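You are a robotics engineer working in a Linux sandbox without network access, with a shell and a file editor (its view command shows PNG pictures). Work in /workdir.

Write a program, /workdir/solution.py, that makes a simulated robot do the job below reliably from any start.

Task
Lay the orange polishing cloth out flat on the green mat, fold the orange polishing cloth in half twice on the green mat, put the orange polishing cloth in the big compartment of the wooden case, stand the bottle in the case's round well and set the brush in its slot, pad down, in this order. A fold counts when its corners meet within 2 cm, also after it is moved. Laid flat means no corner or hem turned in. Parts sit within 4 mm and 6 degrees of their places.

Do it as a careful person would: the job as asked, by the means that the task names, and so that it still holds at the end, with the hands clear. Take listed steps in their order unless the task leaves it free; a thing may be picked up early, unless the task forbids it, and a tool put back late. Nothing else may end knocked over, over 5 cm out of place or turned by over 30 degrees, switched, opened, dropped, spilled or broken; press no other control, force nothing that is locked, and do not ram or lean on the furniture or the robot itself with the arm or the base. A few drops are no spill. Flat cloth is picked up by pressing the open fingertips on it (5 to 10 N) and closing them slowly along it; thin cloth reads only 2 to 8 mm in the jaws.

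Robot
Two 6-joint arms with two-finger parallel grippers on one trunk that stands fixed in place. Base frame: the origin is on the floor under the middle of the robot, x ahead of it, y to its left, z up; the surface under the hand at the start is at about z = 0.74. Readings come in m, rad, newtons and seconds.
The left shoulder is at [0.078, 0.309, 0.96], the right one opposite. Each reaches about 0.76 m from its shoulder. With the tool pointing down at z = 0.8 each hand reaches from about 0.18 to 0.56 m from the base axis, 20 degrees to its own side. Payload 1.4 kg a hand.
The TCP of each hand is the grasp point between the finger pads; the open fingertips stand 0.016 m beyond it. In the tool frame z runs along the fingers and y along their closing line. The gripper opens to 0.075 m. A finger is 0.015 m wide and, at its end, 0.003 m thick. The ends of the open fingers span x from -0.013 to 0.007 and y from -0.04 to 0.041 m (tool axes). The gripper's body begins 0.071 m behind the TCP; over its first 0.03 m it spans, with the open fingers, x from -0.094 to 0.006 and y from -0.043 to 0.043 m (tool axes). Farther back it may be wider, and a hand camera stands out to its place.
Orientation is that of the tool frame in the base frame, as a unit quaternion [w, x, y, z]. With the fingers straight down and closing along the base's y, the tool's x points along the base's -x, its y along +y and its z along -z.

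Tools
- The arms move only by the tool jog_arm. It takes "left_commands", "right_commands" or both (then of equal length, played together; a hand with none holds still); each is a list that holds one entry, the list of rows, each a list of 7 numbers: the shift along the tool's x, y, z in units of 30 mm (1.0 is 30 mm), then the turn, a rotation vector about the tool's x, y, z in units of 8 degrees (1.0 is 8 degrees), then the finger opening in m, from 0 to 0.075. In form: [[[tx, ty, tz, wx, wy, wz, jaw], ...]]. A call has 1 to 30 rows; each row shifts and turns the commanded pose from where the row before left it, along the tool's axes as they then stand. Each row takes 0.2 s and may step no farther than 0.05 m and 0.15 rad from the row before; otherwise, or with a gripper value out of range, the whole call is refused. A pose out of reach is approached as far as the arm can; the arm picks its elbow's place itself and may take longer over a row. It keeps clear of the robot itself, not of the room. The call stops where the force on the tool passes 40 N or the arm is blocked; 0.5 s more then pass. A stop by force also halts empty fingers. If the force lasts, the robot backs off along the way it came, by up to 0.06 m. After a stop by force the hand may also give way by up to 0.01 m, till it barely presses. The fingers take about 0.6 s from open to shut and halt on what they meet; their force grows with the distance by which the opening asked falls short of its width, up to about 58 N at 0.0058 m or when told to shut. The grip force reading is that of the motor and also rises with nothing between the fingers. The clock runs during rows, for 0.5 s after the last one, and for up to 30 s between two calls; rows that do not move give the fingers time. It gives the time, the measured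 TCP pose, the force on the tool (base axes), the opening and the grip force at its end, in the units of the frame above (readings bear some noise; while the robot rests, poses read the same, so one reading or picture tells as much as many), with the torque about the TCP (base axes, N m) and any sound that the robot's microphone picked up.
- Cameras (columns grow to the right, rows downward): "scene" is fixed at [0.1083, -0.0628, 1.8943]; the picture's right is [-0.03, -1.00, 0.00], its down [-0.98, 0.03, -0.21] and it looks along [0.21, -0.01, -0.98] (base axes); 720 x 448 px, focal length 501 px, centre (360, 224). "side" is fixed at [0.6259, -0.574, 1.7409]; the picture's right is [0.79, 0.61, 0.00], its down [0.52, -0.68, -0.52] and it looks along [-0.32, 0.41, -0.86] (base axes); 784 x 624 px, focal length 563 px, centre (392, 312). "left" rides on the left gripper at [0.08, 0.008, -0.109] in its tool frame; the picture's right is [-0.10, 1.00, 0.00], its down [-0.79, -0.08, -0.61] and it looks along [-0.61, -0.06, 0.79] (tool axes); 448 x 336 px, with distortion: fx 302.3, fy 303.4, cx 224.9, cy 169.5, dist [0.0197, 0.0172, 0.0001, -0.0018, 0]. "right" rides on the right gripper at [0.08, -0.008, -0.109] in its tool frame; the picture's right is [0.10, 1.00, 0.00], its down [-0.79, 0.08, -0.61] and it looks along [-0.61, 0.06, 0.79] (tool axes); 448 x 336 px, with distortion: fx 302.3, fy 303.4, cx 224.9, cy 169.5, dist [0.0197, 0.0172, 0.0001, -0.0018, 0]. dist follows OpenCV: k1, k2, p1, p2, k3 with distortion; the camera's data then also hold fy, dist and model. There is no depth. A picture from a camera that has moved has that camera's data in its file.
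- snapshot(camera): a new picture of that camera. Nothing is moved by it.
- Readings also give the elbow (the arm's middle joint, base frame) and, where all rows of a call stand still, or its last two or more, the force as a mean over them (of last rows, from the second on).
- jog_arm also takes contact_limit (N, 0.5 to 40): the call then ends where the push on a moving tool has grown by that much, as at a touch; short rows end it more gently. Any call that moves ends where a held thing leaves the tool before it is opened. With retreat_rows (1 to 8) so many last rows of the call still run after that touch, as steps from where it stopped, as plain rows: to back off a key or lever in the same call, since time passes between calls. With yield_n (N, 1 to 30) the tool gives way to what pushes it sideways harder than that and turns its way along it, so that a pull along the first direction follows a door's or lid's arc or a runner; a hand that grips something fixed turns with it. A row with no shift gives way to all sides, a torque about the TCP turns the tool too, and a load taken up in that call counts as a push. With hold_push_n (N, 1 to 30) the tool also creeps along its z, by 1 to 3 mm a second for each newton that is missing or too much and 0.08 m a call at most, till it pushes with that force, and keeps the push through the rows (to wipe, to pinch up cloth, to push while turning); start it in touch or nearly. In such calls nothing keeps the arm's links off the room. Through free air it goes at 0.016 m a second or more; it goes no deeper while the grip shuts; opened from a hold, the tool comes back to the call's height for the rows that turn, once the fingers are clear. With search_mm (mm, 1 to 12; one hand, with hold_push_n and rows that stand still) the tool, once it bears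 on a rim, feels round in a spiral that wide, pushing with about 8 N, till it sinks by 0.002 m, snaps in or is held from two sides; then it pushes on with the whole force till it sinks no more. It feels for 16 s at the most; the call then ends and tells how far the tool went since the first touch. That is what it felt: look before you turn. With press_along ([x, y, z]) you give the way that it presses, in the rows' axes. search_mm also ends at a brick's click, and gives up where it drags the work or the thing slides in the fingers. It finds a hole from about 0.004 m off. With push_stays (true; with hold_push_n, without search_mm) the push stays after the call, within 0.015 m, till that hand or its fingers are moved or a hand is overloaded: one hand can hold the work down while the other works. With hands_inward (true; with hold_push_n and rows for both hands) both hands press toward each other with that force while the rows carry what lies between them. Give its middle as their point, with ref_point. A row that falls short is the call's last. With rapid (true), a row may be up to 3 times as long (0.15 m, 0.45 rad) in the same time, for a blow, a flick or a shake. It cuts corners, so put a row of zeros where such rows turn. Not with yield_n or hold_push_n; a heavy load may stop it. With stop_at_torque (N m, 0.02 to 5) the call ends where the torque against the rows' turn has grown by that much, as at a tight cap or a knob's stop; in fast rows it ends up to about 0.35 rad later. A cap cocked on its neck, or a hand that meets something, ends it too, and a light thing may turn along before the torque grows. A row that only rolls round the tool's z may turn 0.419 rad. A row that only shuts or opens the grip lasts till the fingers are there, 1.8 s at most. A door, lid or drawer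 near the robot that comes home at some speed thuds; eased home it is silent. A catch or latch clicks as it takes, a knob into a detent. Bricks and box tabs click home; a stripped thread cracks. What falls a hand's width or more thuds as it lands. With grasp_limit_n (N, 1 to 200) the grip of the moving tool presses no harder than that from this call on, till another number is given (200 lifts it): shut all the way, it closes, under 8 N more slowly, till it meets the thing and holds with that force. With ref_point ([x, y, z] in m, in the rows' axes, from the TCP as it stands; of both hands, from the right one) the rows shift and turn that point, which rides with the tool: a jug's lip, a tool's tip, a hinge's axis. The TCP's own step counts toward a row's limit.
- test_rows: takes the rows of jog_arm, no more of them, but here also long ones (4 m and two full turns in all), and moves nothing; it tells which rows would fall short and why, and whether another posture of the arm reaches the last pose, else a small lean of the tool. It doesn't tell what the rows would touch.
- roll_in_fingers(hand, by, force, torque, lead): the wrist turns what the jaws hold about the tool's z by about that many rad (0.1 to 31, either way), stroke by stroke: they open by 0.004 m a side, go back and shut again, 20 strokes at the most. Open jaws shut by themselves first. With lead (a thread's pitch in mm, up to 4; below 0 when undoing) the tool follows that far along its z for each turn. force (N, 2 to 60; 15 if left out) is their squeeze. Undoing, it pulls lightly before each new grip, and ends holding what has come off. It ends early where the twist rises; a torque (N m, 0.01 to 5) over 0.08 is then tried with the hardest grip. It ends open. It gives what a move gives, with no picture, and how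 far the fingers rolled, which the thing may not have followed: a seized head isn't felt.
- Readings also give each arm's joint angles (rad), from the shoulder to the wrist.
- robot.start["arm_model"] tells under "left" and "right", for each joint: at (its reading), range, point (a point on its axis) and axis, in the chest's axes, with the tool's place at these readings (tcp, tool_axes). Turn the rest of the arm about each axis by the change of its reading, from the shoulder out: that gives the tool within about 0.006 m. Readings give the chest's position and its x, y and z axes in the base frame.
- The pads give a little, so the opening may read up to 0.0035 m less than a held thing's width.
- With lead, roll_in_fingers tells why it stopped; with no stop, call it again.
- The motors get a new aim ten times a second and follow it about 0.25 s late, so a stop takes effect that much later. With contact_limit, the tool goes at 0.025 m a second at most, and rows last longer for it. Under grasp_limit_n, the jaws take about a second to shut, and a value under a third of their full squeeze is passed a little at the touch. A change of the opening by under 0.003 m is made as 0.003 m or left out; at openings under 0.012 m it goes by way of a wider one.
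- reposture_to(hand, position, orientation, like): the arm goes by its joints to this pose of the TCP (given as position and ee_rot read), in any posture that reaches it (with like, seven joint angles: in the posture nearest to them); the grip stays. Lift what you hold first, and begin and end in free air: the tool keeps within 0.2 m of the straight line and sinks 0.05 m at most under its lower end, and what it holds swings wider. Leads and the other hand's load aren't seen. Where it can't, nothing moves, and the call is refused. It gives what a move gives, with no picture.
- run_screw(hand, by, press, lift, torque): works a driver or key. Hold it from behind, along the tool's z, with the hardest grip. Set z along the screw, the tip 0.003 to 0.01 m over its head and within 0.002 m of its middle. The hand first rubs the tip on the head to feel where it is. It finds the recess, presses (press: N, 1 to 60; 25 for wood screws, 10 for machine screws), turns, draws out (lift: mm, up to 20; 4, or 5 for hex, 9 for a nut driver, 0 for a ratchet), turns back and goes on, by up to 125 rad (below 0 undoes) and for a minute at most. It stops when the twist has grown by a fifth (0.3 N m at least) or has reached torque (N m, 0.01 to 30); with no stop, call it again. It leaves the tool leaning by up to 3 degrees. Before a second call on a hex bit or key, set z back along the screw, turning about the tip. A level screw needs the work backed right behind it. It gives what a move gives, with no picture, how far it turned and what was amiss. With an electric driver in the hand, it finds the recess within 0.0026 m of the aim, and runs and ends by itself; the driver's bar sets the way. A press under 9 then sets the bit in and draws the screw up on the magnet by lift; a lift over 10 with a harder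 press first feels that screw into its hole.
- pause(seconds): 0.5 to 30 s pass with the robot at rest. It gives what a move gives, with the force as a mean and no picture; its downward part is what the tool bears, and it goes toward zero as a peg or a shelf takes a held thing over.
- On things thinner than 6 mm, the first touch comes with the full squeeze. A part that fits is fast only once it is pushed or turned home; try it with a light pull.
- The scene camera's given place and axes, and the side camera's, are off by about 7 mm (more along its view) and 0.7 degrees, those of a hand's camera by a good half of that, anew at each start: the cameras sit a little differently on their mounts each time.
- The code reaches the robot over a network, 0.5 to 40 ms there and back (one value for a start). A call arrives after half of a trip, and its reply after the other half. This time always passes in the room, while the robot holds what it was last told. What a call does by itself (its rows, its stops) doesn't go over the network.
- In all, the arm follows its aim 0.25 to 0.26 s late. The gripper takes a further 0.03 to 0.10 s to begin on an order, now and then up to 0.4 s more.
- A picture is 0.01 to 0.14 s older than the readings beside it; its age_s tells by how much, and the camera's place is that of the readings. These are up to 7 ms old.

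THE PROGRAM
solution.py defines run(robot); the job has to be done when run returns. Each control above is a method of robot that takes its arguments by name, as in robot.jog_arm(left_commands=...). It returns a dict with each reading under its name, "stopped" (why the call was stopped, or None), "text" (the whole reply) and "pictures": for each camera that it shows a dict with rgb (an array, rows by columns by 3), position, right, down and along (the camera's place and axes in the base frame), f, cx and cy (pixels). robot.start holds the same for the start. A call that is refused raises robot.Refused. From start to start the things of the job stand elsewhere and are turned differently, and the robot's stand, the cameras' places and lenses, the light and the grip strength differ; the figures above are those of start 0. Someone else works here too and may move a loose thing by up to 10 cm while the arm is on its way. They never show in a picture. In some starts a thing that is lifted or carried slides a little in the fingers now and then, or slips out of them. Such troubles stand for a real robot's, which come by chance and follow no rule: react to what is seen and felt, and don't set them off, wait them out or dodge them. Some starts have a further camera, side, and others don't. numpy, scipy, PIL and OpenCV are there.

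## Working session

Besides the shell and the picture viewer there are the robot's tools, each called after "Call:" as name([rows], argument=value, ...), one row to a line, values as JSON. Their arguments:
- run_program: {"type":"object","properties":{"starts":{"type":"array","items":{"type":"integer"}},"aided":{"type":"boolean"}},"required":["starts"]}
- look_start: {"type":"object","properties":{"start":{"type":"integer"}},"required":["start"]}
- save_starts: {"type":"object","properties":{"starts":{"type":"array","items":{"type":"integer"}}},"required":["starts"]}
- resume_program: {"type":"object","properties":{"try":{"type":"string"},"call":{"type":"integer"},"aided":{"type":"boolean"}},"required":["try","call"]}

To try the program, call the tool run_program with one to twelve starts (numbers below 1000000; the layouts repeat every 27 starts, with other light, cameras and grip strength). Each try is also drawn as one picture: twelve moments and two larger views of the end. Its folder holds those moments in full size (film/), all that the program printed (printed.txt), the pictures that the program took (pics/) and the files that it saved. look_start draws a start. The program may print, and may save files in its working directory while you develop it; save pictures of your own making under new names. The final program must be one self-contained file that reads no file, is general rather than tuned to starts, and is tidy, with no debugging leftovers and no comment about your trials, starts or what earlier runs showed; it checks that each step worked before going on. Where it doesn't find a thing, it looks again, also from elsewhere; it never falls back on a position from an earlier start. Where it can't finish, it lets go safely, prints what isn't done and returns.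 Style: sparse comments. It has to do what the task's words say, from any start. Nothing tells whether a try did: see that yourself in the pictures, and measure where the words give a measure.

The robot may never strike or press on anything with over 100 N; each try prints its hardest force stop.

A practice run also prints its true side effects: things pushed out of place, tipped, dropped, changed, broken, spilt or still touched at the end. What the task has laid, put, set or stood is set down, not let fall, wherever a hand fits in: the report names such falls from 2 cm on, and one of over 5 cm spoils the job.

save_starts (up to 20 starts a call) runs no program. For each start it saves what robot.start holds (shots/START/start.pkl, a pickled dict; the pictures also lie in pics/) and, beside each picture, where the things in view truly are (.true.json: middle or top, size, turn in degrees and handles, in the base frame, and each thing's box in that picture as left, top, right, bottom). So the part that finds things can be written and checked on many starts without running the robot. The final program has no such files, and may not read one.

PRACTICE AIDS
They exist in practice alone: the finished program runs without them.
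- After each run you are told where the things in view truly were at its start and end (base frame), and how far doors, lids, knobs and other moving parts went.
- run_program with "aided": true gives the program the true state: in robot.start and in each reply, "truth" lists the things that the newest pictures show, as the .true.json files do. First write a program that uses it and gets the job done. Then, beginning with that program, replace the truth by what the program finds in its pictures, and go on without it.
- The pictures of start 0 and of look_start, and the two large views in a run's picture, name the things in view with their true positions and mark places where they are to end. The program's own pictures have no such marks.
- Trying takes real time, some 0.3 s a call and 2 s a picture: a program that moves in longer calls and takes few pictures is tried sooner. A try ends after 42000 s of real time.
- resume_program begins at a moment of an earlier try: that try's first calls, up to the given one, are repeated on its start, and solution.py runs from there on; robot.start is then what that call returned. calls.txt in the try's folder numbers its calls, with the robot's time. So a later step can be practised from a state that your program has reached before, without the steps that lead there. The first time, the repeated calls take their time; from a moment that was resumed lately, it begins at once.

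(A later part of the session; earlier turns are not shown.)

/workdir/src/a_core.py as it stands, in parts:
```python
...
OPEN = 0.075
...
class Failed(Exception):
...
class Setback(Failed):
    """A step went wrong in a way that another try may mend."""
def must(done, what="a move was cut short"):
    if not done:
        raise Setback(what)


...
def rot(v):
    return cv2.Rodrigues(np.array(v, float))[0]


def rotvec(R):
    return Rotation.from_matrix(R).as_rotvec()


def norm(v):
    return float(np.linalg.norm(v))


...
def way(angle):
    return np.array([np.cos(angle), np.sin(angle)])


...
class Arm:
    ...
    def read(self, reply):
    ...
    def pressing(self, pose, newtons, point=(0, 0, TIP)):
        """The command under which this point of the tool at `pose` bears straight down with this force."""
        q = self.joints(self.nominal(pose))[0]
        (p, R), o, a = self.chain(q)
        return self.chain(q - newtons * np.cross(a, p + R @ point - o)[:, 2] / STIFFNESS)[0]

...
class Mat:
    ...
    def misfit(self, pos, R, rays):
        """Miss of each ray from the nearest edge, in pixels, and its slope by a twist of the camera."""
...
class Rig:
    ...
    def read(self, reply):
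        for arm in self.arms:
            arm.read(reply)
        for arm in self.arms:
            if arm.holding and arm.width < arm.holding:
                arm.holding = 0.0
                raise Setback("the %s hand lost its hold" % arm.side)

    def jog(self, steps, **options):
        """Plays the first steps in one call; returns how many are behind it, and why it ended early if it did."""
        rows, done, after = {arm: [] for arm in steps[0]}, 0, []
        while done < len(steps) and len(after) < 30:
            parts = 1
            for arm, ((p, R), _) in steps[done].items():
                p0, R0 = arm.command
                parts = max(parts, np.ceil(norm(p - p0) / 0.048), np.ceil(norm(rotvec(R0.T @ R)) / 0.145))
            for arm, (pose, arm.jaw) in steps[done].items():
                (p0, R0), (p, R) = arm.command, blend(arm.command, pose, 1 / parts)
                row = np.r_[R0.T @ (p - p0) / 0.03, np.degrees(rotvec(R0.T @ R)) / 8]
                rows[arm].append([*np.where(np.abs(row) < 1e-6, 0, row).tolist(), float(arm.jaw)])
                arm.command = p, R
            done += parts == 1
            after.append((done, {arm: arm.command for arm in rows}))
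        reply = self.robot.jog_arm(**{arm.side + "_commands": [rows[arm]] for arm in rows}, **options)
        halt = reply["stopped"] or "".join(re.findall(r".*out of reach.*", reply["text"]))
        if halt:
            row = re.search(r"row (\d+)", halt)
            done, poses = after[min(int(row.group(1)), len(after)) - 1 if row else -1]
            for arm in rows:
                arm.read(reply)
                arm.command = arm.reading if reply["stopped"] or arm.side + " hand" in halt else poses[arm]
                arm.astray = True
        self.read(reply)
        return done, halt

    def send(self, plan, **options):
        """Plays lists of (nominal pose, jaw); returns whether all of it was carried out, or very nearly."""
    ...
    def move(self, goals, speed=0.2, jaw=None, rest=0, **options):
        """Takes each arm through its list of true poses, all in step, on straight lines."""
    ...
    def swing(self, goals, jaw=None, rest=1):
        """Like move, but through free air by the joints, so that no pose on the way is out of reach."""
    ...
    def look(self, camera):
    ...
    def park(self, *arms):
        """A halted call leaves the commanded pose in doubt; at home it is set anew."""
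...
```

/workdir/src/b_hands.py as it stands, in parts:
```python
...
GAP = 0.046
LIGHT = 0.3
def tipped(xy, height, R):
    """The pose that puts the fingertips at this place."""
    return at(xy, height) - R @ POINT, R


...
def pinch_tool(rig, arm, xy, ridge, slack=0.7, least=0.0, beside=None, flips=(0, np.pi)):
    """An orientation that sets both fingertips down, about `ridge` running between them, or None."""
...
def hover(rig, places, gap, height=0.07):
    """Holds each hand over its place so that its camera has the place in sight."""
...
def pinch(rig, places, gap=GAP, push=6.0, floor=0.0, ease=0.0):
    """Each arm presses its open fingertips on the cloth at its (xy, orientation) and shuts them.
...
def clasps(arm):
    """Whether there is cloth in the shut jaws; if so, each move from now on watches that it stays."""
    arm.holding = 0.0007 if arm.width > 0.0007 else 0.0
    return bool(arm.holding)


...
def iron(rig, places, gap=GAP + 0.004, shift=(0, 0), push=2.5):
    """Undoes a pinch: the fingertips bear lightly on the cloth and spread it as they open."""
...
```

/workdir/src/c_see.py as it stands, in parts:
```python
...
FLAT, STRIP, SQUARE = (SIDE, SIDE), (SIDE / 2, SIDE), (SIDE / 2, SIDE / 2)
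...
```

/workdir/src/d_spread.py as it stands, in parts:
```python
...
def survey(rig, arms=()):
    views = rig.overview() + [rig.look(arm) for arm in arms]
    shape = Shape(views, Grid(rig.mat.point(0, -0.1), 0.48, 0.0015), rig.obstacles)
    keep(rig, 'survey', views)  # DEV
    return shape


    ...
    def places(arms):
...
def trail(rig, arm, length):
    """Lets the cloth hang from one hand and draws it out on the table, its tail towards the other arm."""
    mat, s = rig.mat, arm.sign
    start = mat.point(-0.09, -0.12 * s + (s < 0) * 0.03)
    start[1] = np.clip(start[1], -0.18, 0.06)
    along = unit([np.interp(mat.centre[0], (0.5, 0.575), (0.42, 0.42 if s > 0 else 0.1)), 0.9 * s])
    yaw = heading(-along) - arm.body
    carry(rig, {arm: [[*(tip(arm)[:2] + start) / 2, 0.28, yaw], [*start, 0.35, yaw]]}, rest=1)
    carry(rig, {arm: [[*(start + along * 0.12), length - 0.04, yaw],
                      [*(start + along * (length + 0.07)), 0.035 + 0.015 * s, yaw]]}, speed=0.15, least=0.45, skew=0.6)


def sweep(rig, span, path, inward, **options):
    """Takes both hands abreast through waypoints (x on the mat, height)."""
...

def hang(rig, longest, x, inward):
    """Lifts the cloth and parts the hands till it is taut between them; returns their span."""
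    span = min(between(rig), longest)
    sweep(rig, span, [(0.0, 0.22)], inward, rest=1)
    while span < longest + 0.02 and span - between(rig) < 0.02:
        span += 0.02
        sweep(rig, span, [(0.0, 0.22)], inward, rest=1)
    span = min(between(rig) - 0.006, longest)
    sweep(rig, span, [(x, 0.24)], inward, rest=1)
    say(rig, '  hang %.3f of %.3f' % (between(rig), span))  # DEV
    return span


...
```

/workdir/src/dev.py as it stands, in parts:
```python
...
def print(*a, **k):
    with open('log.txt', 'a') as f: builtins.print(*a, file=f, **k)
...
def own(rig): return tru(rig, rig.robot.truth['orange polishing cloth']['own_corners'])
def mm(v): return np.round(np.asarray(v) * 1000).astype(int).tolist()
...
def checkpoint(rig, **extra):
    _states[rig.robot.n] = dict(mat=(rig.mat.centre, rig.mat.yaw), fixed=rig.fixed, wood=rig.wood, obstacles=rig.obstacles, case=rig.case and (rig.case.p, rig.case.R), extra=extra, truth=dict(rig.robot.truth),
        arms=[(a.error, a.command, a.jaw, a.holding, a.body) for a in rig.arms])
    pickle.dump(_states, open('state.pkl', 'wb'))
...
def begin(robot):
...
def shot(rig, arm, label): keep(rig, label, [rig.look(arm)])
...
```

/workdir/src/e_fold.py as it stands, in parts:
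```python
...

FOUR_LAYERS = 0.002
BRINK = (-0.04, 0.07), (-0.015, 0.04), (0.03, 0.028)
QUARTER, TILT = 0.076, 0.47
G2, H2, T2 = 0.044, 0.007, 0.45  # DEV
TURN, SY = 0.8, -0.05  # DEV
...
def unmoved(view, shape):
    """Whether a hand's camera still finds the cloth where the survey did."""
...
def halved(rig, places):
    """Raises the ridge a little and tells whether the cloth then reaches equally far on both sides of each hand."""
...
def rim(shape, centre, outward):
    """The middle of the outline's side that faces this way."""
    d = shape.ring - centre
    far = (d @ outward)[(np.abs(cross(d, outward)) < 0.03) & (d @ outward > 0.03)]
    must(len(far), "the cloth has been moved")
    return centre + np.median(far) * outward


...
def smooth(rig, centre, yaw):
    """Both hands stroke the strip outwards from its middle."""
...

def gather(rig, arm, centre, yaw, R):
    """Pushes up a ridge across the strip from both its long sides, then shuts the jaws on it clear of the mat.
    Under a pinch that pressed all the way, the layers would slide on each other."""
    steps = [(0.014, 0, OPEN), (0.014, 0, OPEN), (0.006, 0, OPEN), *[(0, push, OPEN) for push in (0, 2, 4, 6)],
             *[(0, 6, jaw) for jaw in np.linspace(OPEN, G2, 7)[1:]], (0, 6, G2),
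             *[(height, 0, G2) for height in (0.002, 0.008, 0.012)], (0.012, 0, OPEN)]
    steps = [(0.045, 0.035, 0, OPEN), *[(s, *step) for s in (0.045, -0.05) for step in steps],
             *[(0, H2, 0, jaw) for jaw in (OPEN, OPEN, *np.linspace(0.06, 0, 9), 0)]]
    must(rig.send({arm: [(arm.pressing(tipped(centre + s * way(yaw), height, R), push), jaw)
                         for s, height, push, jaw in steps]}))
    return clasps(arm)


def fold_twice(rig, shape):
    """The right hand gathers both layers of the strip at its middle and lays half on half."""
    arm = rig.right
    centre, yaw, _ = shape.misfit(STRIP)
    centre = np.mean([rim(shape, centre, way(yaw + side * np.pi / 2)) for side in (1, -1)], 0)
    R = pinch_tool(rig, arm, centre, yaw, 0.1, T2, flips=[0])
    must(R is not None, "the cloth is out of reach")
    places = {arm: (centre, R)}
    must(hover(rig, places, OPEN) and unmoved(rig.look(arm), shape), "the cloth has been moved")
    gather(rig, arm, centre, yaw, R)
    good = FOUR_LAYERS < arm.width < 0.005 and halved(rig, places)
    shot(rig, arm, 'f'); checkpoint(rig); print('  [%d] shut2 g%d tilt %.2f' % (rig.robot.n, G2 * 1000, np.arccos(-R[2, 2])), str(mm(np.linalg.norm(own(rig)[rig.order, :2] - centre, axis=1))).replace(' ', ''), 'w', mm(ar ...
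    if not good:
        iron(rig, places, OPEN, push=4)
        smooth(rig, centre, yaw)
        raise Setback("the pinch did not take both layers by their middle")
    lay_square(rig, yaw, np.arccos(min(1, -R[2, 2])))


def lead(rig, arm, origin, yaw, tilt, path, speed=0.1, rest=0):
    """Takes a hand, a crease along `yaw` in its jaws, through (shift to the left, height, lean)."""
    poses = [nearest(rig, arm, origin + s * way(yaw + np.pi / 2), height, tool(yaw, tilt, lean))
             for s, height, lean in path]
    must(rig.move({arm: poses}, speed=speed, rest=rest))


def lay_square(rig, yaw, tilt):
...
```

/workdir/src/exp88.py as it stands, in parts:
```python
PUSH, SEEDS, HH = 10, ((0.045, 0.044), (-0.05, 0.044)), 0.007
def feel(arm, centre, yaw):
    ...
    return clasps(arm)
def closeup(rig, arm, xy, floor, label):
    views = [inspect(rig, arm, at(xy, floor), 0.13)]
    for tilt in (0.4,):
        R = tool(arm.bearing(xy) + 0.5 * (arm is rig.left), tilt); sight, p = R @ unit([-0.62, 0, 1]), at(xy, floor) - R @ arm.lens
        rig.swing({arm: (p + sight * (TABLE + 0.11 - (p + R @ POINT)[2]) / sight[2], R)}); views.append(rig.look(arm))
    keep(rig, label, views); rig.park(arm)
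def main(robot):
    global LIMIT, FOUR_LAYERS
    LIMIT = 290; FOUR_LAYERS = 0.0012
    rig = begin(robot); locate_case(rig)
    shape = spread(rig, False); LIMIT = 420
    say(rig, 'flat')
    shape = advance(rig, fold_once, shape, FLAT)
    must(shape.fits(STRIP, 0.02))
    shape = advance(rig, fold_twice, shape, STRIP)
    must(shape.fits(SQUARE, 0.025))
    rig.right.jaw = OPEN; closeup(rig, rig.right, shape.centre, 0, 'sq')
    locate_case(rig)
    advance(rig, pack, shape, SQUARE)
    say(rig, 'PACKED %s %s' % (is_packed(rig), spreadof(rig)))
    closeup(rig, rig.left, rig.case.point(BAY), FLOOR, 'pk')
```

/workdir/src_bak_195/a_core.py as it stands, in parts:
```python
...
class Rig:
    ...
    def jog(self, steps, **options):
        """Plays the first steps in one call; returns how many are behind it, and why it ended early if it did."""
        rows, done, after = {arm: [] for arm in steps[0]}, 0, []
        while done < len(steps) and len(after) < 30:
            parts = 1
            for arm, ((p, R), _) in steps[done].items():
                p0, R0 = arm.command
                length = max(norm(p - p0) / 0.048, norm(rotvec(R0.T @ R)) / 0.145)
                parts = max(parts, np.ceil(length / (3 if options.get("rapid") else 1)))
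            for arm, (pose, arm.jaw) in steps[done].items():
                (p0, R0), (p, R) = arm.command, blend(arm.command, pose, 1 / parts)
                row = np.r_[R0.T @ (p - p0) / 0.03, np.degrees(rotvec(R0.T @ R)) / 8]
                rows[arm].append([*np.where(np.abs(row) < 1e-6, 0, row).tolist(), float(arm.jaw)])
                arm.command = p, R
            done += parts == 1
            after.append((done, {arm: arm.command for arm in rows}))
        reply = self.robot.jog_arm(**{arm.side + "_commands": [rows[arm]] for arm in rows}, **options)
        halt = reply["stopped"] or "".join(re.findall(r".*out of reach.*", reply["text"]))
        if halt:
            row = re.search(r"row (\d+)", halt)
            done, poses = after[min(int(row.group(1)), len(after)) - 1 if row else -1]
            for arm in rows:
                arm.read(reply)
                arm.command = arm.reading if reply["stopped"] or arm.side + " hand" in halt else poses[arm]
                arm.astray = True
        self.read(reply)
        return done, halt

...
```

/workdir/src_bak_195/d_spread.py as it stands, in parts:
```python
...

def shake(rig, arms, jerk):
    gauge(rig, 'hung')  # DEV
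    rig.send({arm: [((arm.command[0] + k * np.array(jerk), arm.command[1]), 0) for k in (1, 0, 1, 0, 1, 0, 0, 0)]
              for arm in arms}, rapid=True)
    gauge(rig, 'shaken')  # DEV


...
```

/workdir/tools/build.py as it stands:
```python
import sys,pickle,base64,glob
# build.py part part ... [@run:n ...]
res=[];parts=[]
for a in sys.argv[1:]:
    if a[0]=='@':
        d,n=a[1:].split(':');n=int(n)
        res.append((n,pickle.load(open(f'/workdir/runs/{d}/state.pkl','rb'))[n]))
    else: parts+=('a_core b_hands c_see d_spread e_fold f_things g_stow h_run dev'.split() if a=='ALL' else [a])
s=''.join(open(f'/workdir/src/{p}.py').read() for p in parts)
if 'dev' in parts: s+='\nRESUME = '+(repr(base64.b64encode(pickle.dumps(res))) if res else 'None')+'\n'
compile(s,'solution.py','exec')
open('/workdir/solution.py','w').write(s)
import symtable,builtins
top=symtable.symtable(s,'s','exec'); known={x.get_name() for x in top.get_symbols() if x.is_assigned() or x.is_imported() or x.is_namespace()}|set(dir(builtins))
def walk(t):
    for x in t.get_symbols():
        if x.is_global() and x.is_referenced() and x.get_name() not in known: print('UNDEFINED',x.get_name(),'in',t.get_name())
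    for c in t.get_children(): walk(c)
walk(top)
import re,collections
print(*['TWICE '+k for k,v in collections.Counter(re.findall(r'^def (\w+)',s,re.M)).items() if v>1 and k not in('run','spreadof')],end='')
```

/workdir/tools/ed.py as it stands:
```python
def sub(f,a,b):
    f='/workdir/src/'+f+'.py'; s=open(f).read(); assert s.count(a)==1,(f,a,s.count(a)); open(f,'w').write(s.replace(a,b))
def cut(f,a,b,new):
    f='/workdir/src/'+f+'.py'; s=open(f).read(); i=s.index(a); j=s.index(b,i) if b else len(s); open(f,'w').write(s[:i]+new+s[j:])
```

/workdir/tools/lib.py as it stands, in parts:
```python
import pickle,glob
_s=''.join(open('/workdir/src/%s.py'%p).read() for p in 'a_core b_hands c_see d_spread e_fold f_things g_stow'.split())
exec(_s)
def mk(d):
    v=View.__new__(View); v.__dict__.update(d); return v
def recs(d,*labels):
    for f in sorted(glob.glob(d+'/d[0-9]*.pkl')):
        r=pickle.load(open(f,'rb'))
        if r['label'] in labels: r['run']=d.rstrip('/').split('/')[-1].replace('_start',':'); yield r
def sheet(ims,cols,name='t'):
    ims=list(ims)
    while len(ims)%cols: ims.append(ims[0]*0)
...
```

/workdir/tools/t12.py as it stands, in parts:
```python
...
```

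```bash
cd /workdir; python3 tools/rounds.py '196_*' | cut -c1-260; python3 tools/t12.py '(196,)'; for s in 12 27 28; do echo "=== $s"; grep -E 'tent|shut2|gather|fold_twice|setback|hang2|down2|wedged|bay|stopped|EXC' runs/196_start$s/log.txt | cut -c1-250; done
```

```text
196_start2 
     a.24@53
     R:c2~50/w19 t25@67 L:c0~10/w23 h25 fo@86 R:c1~2/w19 h19 ly155 h19 a.33@115
     R:c1~33/w26 t17@129 L:c3~85/w19 h18 fo@147 t17@153 R:c0~30/w0 R:c0~21/w2 R:c0~32/w23
196_start10 
     a.27@53
     R:c0~9/w23 t27@68 L:c2~1/w23 h27 fo@87 R:c1~12/w27 R:c1~6/w27 R:c3~5/w27 h15 ly39 h15 a.26@131
     R:c0~24/w27 t26@145 L:c2~6/w19 h27 fo@164 R:c3~4/w19 h18
196_start12 
     a.25@53
     R:c0~8/w27 t25@68 L:c2~1/w21 h24 fo@86 R:c1~0/w23 h20 ly187 a1.00@118
     m5 m5 FLAT@125,186s
196_start14 
     a.22@53
     R:c2~54/w19 t25@67 L:c1~46/w30 h18 fo@84 R:c3~17/w81 R:c3~18/w26 R:c2~21/w74 h17 ly115 h17 a.43@129
     R:c3~31/w22 t21@143 L:c1~62/w26 h22 fo@162 t22@169 R:c3~10/w22 h21 fo@188 notoolL[-55,-12]
196_start27 
     a.26@53
     R:c2~77/w25 t25@67 L:c0~1/w22 h27 fo@86 R:c1~2/w22 h20 ly201 a1.01@118
     m5 m4 FLAT@125,195s
196_start28 
     a.26@53
     R:c2~2/w22 t29@67 L:c0~9/w25 h28 fo@85 R:c3~1/w17 h18 ly180 a1.02@118
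     m3 m4 FLAT@125,184s
196_start30 
     a.25@53
     R:c2~72/w26 t21@67 L:c1~32/w26 h17 fo@84 t17@90 R:c2~61/w26 h17 fo@108 t20@115 L:c0~7/w23 h20 fo@133 notoolR[-63,60] a.37@139
     R:c2~0/w34 t24@153 L:c0~7/w23 h24 fo@171 R:c1~10/w18 h16 ly127 h16
196_start34 
     a.38@53
     R:c3~1/w19 t24@67 L:c1~12/w5 L:c1~1/w16 h26 fo@95 R:c0~13/w22 h21 ly153 h21 a.52@124
     R:c3~1/w0 R:c3~1/w26 t20@146 L:c1~66/w19 h20 fo@165 t21@171 R:c3~3/w19
196_start35 
     a.36@53
     R:c2~1/w20 t29@67 L:c0~0/w20 h29 fo@85 R:c3~31/w26 R:c1~22/w17 h16 ly163 h16 a.55@124
     R:c1~1/w0 R:c1~5/w23 t22@147 L:c3~43/w23 h26 fo@168 R:c0~5/w17 h19 ly181
196_start38 
     a.20@53
     R:c1~35/w32 t20@68 L:c2~31/w23 h16 fo@85 t17@91 R:c0~28/w39 h16 fo@109 L:c2~61/w5 L:c2~62/w25 h22 ly63 h22 a.41@145
     R:c0~0/w34 t25@159 L:c2~3/w22 h24
196_start40 
     a.23@53
     R:c2~3/w18 t31@67 L:c0~1/w20 h29 fo@84 R:c3~1/w22 h20 ly198 a.98@116
     m12 m8 m8 FLIP L:c0~2/w18 R:c3~1/w22 h23 a.79@149
     rl L:c1~2/w22 R:c2~1/w20 h22 ly196 a1.01@182
     m9
196_start42 
     a.31@53
     R:c3~1/w18 t20@68 L:c2~17/w23 h20 fo@86 R:c0~0/w23 h22 ly110 h22 a.36@115
     R:c3~3/w21 t21@129 L:c2~38/w21 h18 fo@146 t24@152 R:c0~3/w25 h25 fo@171 L:c3~13/w18 h19 ly178
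=== 12
  [135] tent l [106, 106] true [102, -101] [-45, -52] w 21
  [136] tent r [103, 106] true [104, -105] [-46, -52] w 21
   spread 259/259 extents [257, 127] yaw -0.08
  gather z0.1/0.2 y-0 z0.2/0.3 y-1 [0,-1,1,0][12,14,11,11] | z0.8/1.0 y+0 z1.0/0.9 y+0 [-16,-16,17,16][1,2,-2,-4] | z5.9/5.9 y+1 [-33,-36,22,13][-6,-6,9,-4] |
  [161] tent r [92, 111] true [87, 83, -95, -112] [-65, -64, -54, -64] w 21
  [162] shut2 g44 tilt 0.45 [105,109,110,130] w 21
  setback fold_twice the pinch did not take both layers by their middle
[172 268s] fold_twice [65, 6, 68] open 0.52 top 16 [[-129,-128,1],[-124,-121,2],[-120,133,11],[-119,127,1]] w [246, 249]
   spread 261/261 extents [261, 127] yaw -0.03
  gather z0.0/0.1 y+0 z-0.2/-0.1 y+0 [-3,-3,3,3][11,13,13,14] | z0.9/1.0 y+3 z1.0/1.1 y+1 [-22,-21,19,20][-1,0,-3,-3] | z7.3/7.3 y+2 [-34,-36,25,14][-2,-1,9,0] |
  [187] tent r [94, 114] true [90, 87, -96, -117] [-63, -63, -49, -63] w 21
  [188] shut2 g44 tilt 0.45 [108,110,110,134] w 21
  setback fold_twice the pinch did not take both layers by their middle
[198 314s] fold_twice [65, 5, 69] open 0.52 top 12 [[-131,-134,1],[-125,-127,2],[-116,128,10],[-116,122,1]] w [249, 249]
   spread 262/263 extents [261, 128] yaw -0.05
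  gather z0.2/0.5 y+0 z0.1/0.3 y-0 [-2,-2,4,4][11,13,12,14] | z1.1/1.1 y+1 z0.8/1.0 y+1 [-20,-20,20,21][-1,0,-2,-1] | z8.7/8.7 y+1 [-29,-45,19,12][-5,-13,17,16] |
  [213] tent r [104, 111] true [99, 81, -103, -119] [-64, -77, -41, -47] w 18
  [214] shut2 g44 tilt 0.45 [118,111,112,130] w 18
  [217] hang2  174/185 [[11,-168,76],[21,-141,65],[143,-55,32]] b [-241, -29, -31]
  [219] down2  156/156 [[93,-95,8],[80,-72,2],[152,36,0]] b [-147, -126, 1]
[227 364s] fold_twice [119, 134, 26] open 0.33 top 46 [[-67,8,1],[-39,-120,3],[-13,-127,8],[-147,-126,1]] w [249, 249]
   spread 156/156 extents [200, 131] yaw -0.33
EXC <run_path>.Setback: a move was cut short []
=== 27
  [135] tent l [106, 103] true [106, -103] [-36, -55] w 15
  [136] tent r [105, 106] true [109, -100] [-41, -53] w 15
   spread 262/262 extents [261, 123] yaw -0.19
  gather z1.0/0.5 y+1 z0.8/0.6 y+1 [0,0,3,5][11,15,11,13] | z1.8/1.4 y+1 z1.7/1.5 y+1 [-12,-14,19,17][0,0,-3,-2] | z7.5/7.5 y+0 [-26,-37,22,14][-2,-4,18,-3] |
  [163] tent r [95, 114] true [92, 85, -92, -116] [-63, -55, -50, -51] w 22
  [164] shut2 g44 tilt 0.45 [101,112,107,128] w 22
  setback fold_twice the pinch did not take both layers by their middle
[174 276s] fold_twice [72, 9, 74] open 0.52 top 18 [[-112,170,7],[-126,-84,5],[-116,-97,1],[-105,157,1]] w [251, 248]
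   spread 267/267 extents [267, 121] yaw -0.05
  gather z0.8/0.6 y-1 z0.9/0.9 y-0 [-5,-3,4,5][9,13,12,13] | z1.7/1.4 y+1 z1.5/1.4 y+1 [-18,-18,19,18][-4,-3,-1,0] | z8.5/8.5 y+1 [-30,-40,24,14][-2,-5,9,2] |
  [189] tent r [97, 115] true [91, 88, -95, -120] [-63, -52, -51, -45] w 22
  [190] shut2 g44 tilt 0.45 [102,111,109,130] w 22
  setback fold_twice the pinch did not take both layers by their middle
[200 321s] fold_twice [68, 10, 74] open 0.51 top 17 [[-111,167,7],[-125,-86,6],[-114,-101,1],[-103,153,1]] w [245, 248]
   spread 268/268 extents [268, 122] yaw -0.06
  gather z1.0/0.8 y+0 z1.1/0.9 y+1 [-4,-3,5,7][9,12,10,11] | z1.7/1.5 y+2 z1.6/1.3 y+2 [-19,-21,22,21][-9,-11,-4,-3] | z8.4/8.4 y+1 [-36,-61,20,15][-22,-31,14,13] |
  [215] tent r [114, 111] true [84, 70, -100, -120] [-71, -92, -48, -33] w 19
  [216] shut2 g44 tilt 0.45 [111,117,111,124] w 19
  [219] hang2  157/162 [[19,-99,78],[59,-89,74],[152,-39,40]] b [-273, 40, -39]
  [222] down2  101/101 [[94,-37,3],[80,-13,-3],[47,40,-3]] b [-100, -46, 4]
[230 365s] fold_twice [92, 65, 46] open 0.40 top 30 [[-8,-5,8],[-35,2,1],[-96,16,1],[-99,-46,4]] w [245, 248]
   spread 100/100 extents [203, 162] yaw 0.82
EXC <run_path>.Setback: a move was cut short []
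=== 28
  [135] tent l [106, 104] true [105, -104] [-37, -50] w 17
  [136] tent r [105, 105] true [104, -103] [-49, -57] w 17
   spread 258/258 extents [123, 263] yaw 0.14
  gather z-0.7/-0.6 y-0 z-0.7/-0.7 y+0 [-5,-6,3,3][8,10,13,13] | z0.6/0.6 y+1 z0.6/0.7 y+0 [-18,-21,16,15][-4,-6,-1,-2] | z7.6/7.5 y+1 [-17,-35,29,18][-4,-3,2,0] |
  [165] tent r [103, 107] true [98, 89, -93, -108] [-52, -68, -61, -55] w 21
  [166] shut2 g44 tilt 0.45 [112,113,112,122] w 21
  [169] hang2  19/24 [[-3,-19,14],[9,-13,10],[4,-7,-6]] b [-228, -49, 25]
  [171] down2  32/32 [[17,-26,-2],[10,-11,-2],[-6,-4,-1]] b [-44, 3, 3]
[179 262s] fold_twice [95, 116, 11] open 0.29 top 28 [[-14,-4,1],[-45,2,3],[-45,-4,2],[-29,3,1]] w [250, 250]
   spread 32/32 extents [143, 139] yaw -0.65
  [193] wedged 0.45 w17 32/32 [[16,-28,-2],[10,-13,-2],[-6,-4,-1]] b [-44, 4, 3]
  [199] bay    34/34 [[19,-28,-2],[14,-14,-2],[-3,-5,-1]] b [8, 280, 13]
   bay 34/34 12 [141, 148] [76, 79]
```

```bash
cd /workdir && cat > src/x_trial.py <<'E'

def gath(rig, arm, centre, yaw, R, seeds, gap, ease, push=10, s0=0.0, line=None):
    c0 = own(rig)[rig.order]; line = [] if line is None else line
    def play(steps): must(rig.send({arm: [(arm.pressing(tipped(centre + s * way(yaw), h, R), f), jaw) for s, h, f, jaw in steps]}))
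    def note():
        shot(rig, arm, 'g'); d = (own(rig)[rig.order] - c0) @ rot([0, 0, yaw])
        line.append(('%s%s' % (mm(d[:, 1]), mm(d[:, 0]))).replace(', ', ','))
    def press(s, a, b, h): return [(s, h, 0, a), (s, h, 0, a), (s, 0.014, 0, a), (s, 0.006, 0, a), *[(s, 0, f, a) for f in np.linspace(0, push, 5)], *[(s, 0, push, j) for j in np.linspace(a, b, int((a - b) / 0.005) + 1)[1:]], (s, 0, push, b)]
    steps = [((seeds[0][0] if seeds else s0), 0.04, 0, OPEN)]
    for s, a, b in seeds: steps += press(s, a, b, 0.02) + [(s, 0, push / 2, b), *[(s, h, 0, b) for h in (0.002, 0.008, 0.02)]]
    play(steps + press(s0, gap, ease, 0.025)); note()
    play([(s0, 0, f, ease) for f in (push / 2, LIGHT, LIGHT, LIGHT)] + [(s0, 0, LIGHT, j) for j in (*np.linspace(ease, 0, 5)[1:], 0)]); note()
    return clasps(arm)
def trial(rig, name, seeds, gap, ease=0.019, tilt=0.45, push=10, s0=0.0, last=False):
    shape = survey(rig); a = rig.right
    centre, yaw, mis = shape.misfit(STRIP)
    centre = np.mean([rim(shape, centre, way(yaw + side * np.pi / 2)) for side in (1, -1)], 0)
    c0 = own(rig)[rig.order]
    line = ['T %-4s [%d] off%s' % (name, rig.robot.n, str(mm([(c0[1] - c0[0])[:2], (c0[2] - c0[3])[:2]])).replace(' ', ''))]
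    if mis > 0.02: raise Failed('messy')
    R = pinch_tool(rig, a, centre, yaw, 0.1, tilt, flips=[0]); places = {a: (centre + s0 * way(yaw), R)}
    rig.swing({a: tipped(centre, 0.05, R)}, jaw=OPEN)
    gath(rig, a, centre, yaw, R, seeds, gap, ease, push, s0, line)
    rig.move({a: tipped(places[a][0], 0.035, R)}, speed=0.1, rest=1); shot(rig, a, 'f'); checkpoint(rig)
    d = (own(rig)[rig.order, :2] - centre) @ rot([0, 0, yaw])[:2, :2]
    print(' '.join(line), 'up', (str(mm(np.linalg.norm(d, axis=1))) + str(mm(d[:, 0]))).replace(' ', ''), 'w', mm(a.width * 10))
    if last and 0.0012 < a.width < 0.005: return yaw, R
    iron(rig, places, OPEN, push=4)
    smooth(rig, centre, yaw); rig.park()
def strip_order(rig):
    c = own(rig); l = [int(i) for i in np.argsort(-c[:, 1])]
    top = l[0] if c[l[0], 2] > c[l[1], 2] else l[1]; bot = l[0] + l[1] - top
    rig.order = [bot, top, (2 * top - bot) % 4, (2 * bot - top) % 4]
E
cat > src/exp85.py <<'E'
def main(robot):
    global LIMIT
    LIMIT = 1900
    rig = begin(robot); survey(rig); strip_order(rig)
    trial(rig, 'V1', ((0.045, OPEN, 0.044), (-0.05, OPEN, 0.044)), 0.046)
    trial(rig, 'V3', (), OPEN)
    trial(rig, 'V4', ((0.045, OPEN, 0.044),), 0.058)
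    trial(rig, 'V5', (), 0.046)
    trial(rig, 'V6', (), OPEN, s0=0.015)
E
grep -h "fold_once" runs/196_start{12,27,28}/log.txt | cut -c1-40; python3 tools/build.py ALL x_trial exp85 @196_start12:146
```

```text
[146 226s] fold_once [68, 4, 67] open 0.
[148 227s] fold_once [79, 9, 73] open 0.
[150 217s] fold_once [66, 8, 72] open 0.
```

Call:
resume_program(try="196_start12", call=146, aided=true)

```text
start 12: the program ran to its end; ended at 407 s after 84 calls; force stops 0; side effects: none; picture: runs/197_start12/film.png
truly, at the start (base frame, m): orange polishing cloth middle [0.416, -0.271, 0.757], its own corners [[0.419, -0.165, 0.741], [0.415, -0.247, 0.741], [0.467, -0.361, 0.741], [0.456, -0.253, 0.741]], 25% lying open; green mat top [0.475, -0.005, 0.74], turned -90.0 degrees; big compartment of the wooden case top [0.435, 0.348, 0.75], turned -90.0 degrees; cleaner bottle middle [0.472, 0.583, 0.789], turned -25.0 degrees; record brush middle [0.399, 0.482, 0.76], turned -81.0 degrees; cleaning job tray middle [0.435, 0.36, 0.747], turned -90.0 degrees; wooden case middle [0.435, 0.318, 0.758], turned -90.0 degrees
truly, at the end (base frame, m): orange polishing cloth middle [0.408, -0.048, 0.742], its own corners [[0.34, -0.176, 0.741], [0.346, -0.169, 0.742], [0.357, 0.085, 0.749], [0.355, 0.08, 0.741]], 52% lying open; green mat top [0.475, -0.005, 0.74], turned -90.0 degrees; big compartment of the wooden case top [0.435, 0.348, 0.75], turned -90.0 degrees; cleaner bottle middle [0.472, 0.583, 0.789], turned -25.0 degrees; record brush middle [0.399, 0.482, 0.76], turned -81.0 degrees; cleaning job tray middle [0.435, 0.36, 0.747], turned -90.0 degrees; wooden case middle [0.435, 0.318, 0.758], turned -90.0 degrees; channel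 one fader middle [0.435, -0.647, 0.789], slid to 0.0 (shut 0.0, open 0.07); channel two fader middle [0.431, -0.678, 0.789], slid to 0.008 (shut 0.0, open 0.07); channel three fader middle [0.416, -0.705, 0.789], slid to 0.004 (shut 0.0, open 0.07); channel four fader middle [0.401, -0.731, 0.789], slid to 0.0 (shut 0.0, open 0.07); channel five fader middle [0.397, -0.762, 0.789], slid to 0.008 (shut 0.0, open 0.07); channel six fader middle [0.382, -0.788, 0.789], slid to 0.004 (shut 0.0, open 0.07)
truly, parts that move: channel one fader slides from 0 (shut) to 70 (open) mm: 0 at the start, 0 to 0 on the way, 0 at the end; channel two fader slides from 0 (shut) to 70 (open) mm: 8 at the start, 8 to 8 on the way, 8 at the end; channel three fader slides from 0 (shut) to 70 (open) mm: 4 at the start, 4 to 4 on the way, 4 at the end; channel four fader slides from 0 (shut) to 70 (open) mm: 0 at the start, 0 to 0 on the way, 0 at the end; channel five fader slides from 0 (shut) to 70 (open) mm: 8 at the start, 8 to 8 on the way, 8 at the end; channel six fader slides from 0 (shut) to 70 (open) mm: 4 at the start, 4 to 4 on the way, 4 at the end; effect fader slides from 0 (shut) to 70 (open) mm: 0 at the start, 0 to 0 on the way, 0 at the end
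```

```bash
cd /workdir; cat runs/197_*/log.txt | cut -c1-220; G=1 python3 tools/fp.py g,f 6 320 '197_*'
```

```text
   ! stopped 156 row 28 (right hand): the held thing left the tool; the commanded pose is now th ['gath', 'play', 'send'] [-0.7, 1.1, 0.1] [0.6, 0.7, -0.9] [0.2744, 0.4245, 0.9791] [0.4205, -0.0002, 0.7602]
T V1   [153] off[[-1,7],[-4,8]] [-33,-38,31,26][-8,-10,-6,-13] [-34,-39,34,25][-5,-6,-3,-15] up [100,103,112,128][-70,-72,-74,-79] w 21
T V3   [171] off[[0,5],[3,8]] [-35,-35,34,32][-5,-5,-7,-8] [-36,-37,34,31][-2,-2,-4,-11] up [104,106,104,118][-64,-63,-67,-78] w 21
T V4   [186] off[[4,9],[7,10]] [-19,-19,23,19][26,27,12,14] [-20,-27,31,20][29,29,28,20] up [98,100,95,118][-25,-23,-28,-42] w 27
T V5   [202] off[[6,15],[9,20]] [-18,-19,16,19][-5,-5,-7,-8] [-20,-24,23,26][2,4,-6,-8] up [110,118,104,121][-57,-51,-64,-72] w 21
T V6   [217] off[[4,11],[7,13]] [-16,-23,19,18][6,8,6,5] [-15,-21,23,17][4,4,28,12] up [118,121,95,120][-56,-52,-27,-49] w 21
```

View /workdir/view/t.png

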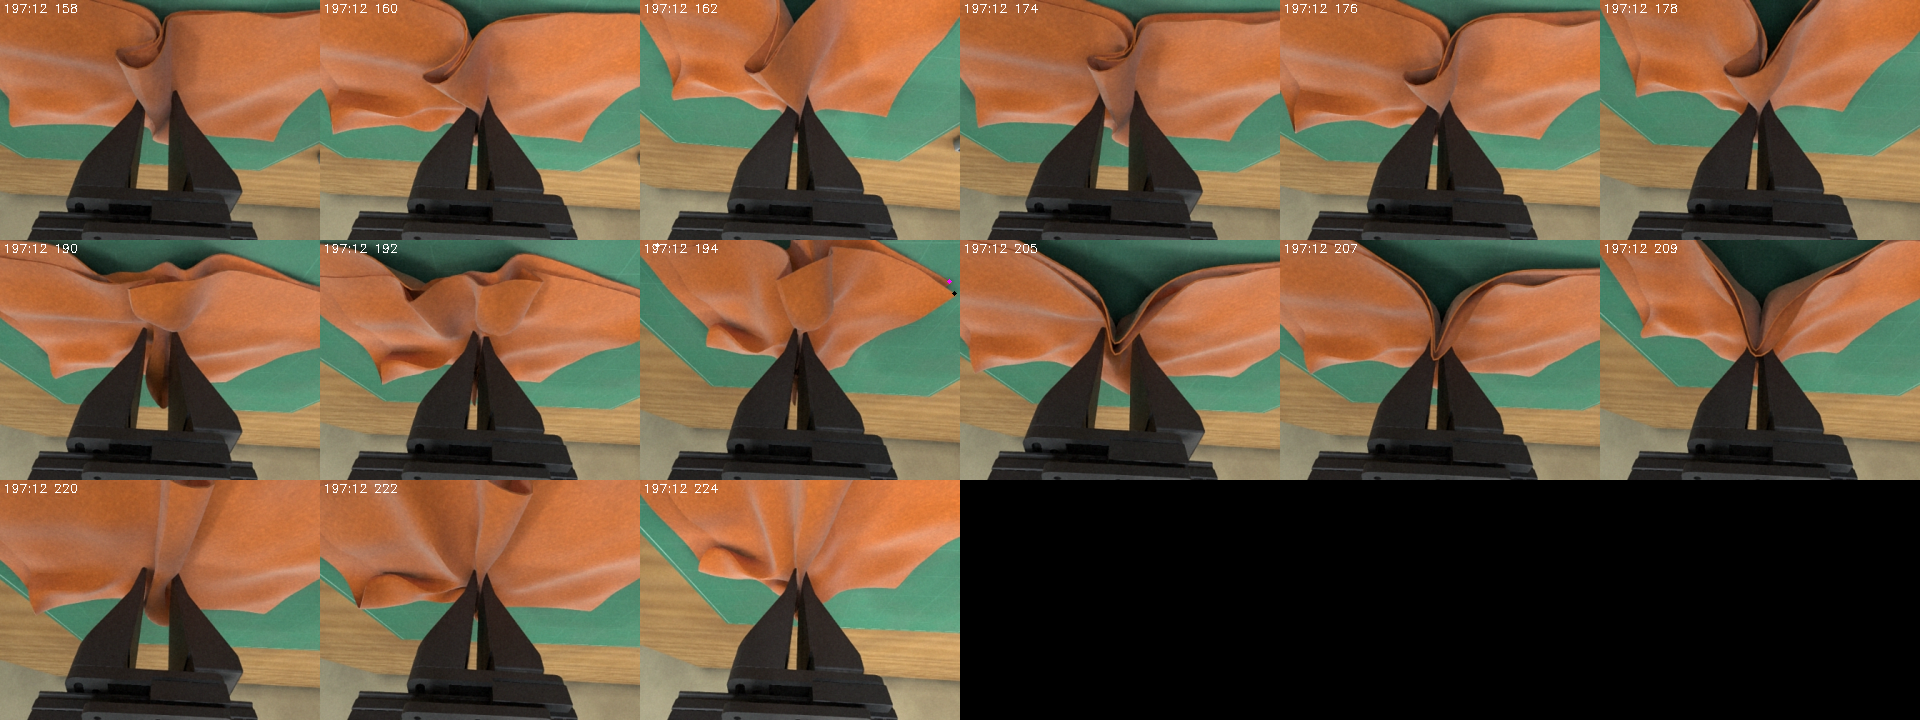

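```bash
cd /workdir && cat > /tmp/e.py <<'E'
exec(open('tools/ed.py').read())
sub('a_core','''                parts = max(parts, np.ceil(norm(p - p0) / 0.048), np.ceil(norm(rotvec(R0.T @ R)) / 0.145))
''','''                length = max(norm(p - p0) / 0.048, norm(rotvec(R0.T @ R)) / 0.145)
                parts = max(parts, np.ceil(length / (3 if options.get("rapid") else 1)))
''')
sub('d_spread','''[*start, 0.35, yaw]]}, rest=1)
''','''[*start, 0.35, yaw]]}, rest=1)
    shake(rig, [arm], (0, 0, -0.08))
''')
sub('d_spread','def hang(','''def shake(rig, arms, jerk):
    rig.send({arm: [((arm.command[0] + k * np.array(jerk), arm.command[1]), 0) for k in (1, 0, 1, 0, 1, 0, 0, 0)]
              for arm in arms}, rapid=True)


def hang(''')
sub('d_spread','''    sweep(rig, span, [(x, 0.24)], inward, rest=1)
''','''    sweep(rig, span, [(x, 0.24)], inward, rest=1)
    shake(rig, rig.arms, (-0.09 * np.sign(x), 0, 0))
''')
cut('e_fold','def gather(','def lead(','''def fold_twice(rig, shape):
    """The right hand pinches both layers of the strip at its middle and lays half on half."""
    arm = rig.right
    centre, yaw, _ = shape.misfit(STRIP)
    centre = np.mean([rim(shape, centre, way(yaw + side * np.pi / 2)) for side in (1, -1)], 0)
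    R = pinch_tool(rig, arm, centre, yaw, 0.1, T2, flips=[0])
    must(R is not None, "the cloth is out of reach")
    places = {arm: (centre, R)}
    must(hover(rig, places, GAP) and unmoved(rig.look(arm), shape), "the cloth has been moved")
    good = pinch(rig, places, push=P2, ease=0.019) and arm.width < 0.005 and halved(rig, places)
    shot(rig, arm, 'f'); checkpoint(rig); print('  [%d] shut2 tilt %.2f' % (rig.robot.n, np.arccos(-R[2, 2])), str(mm(np.linalg.norm(own(rig)[rig.order, :2] - centre, axis=1))).replace(' ', ''), mm((own(rig)[rig.order, :2] - centre) @ way(yaw)), 'w', mm(arm.width * 10))  # DEV
    if not good:
        iron(rig, places, push=4)
        smooth(rig, centre, yaw)
        raise Setback("the pinch did not take both layers by their middle")
    lay_square(rig, yaw, np.arccos(min(1, -R[2, 2])))


''')
sub('e_fold','G2, H2, T2 = 0.044, 0.007, 0.45','P2, T2 = 10, 0.45')
sub('e_fold','FOUR_LAYERS = 0.002','FOUR_LAYERS = 0.0016')
cut('exp88','PUSH, SEEDS','def closeup','')
sub('exp88','LIMIT = 290; FOUR_LAYERS = 0.0012','LIMIT = 290')
E
python3 /tmp/e.py; python3 tools/build.py ALL exp88
```

```text
(no output)
```

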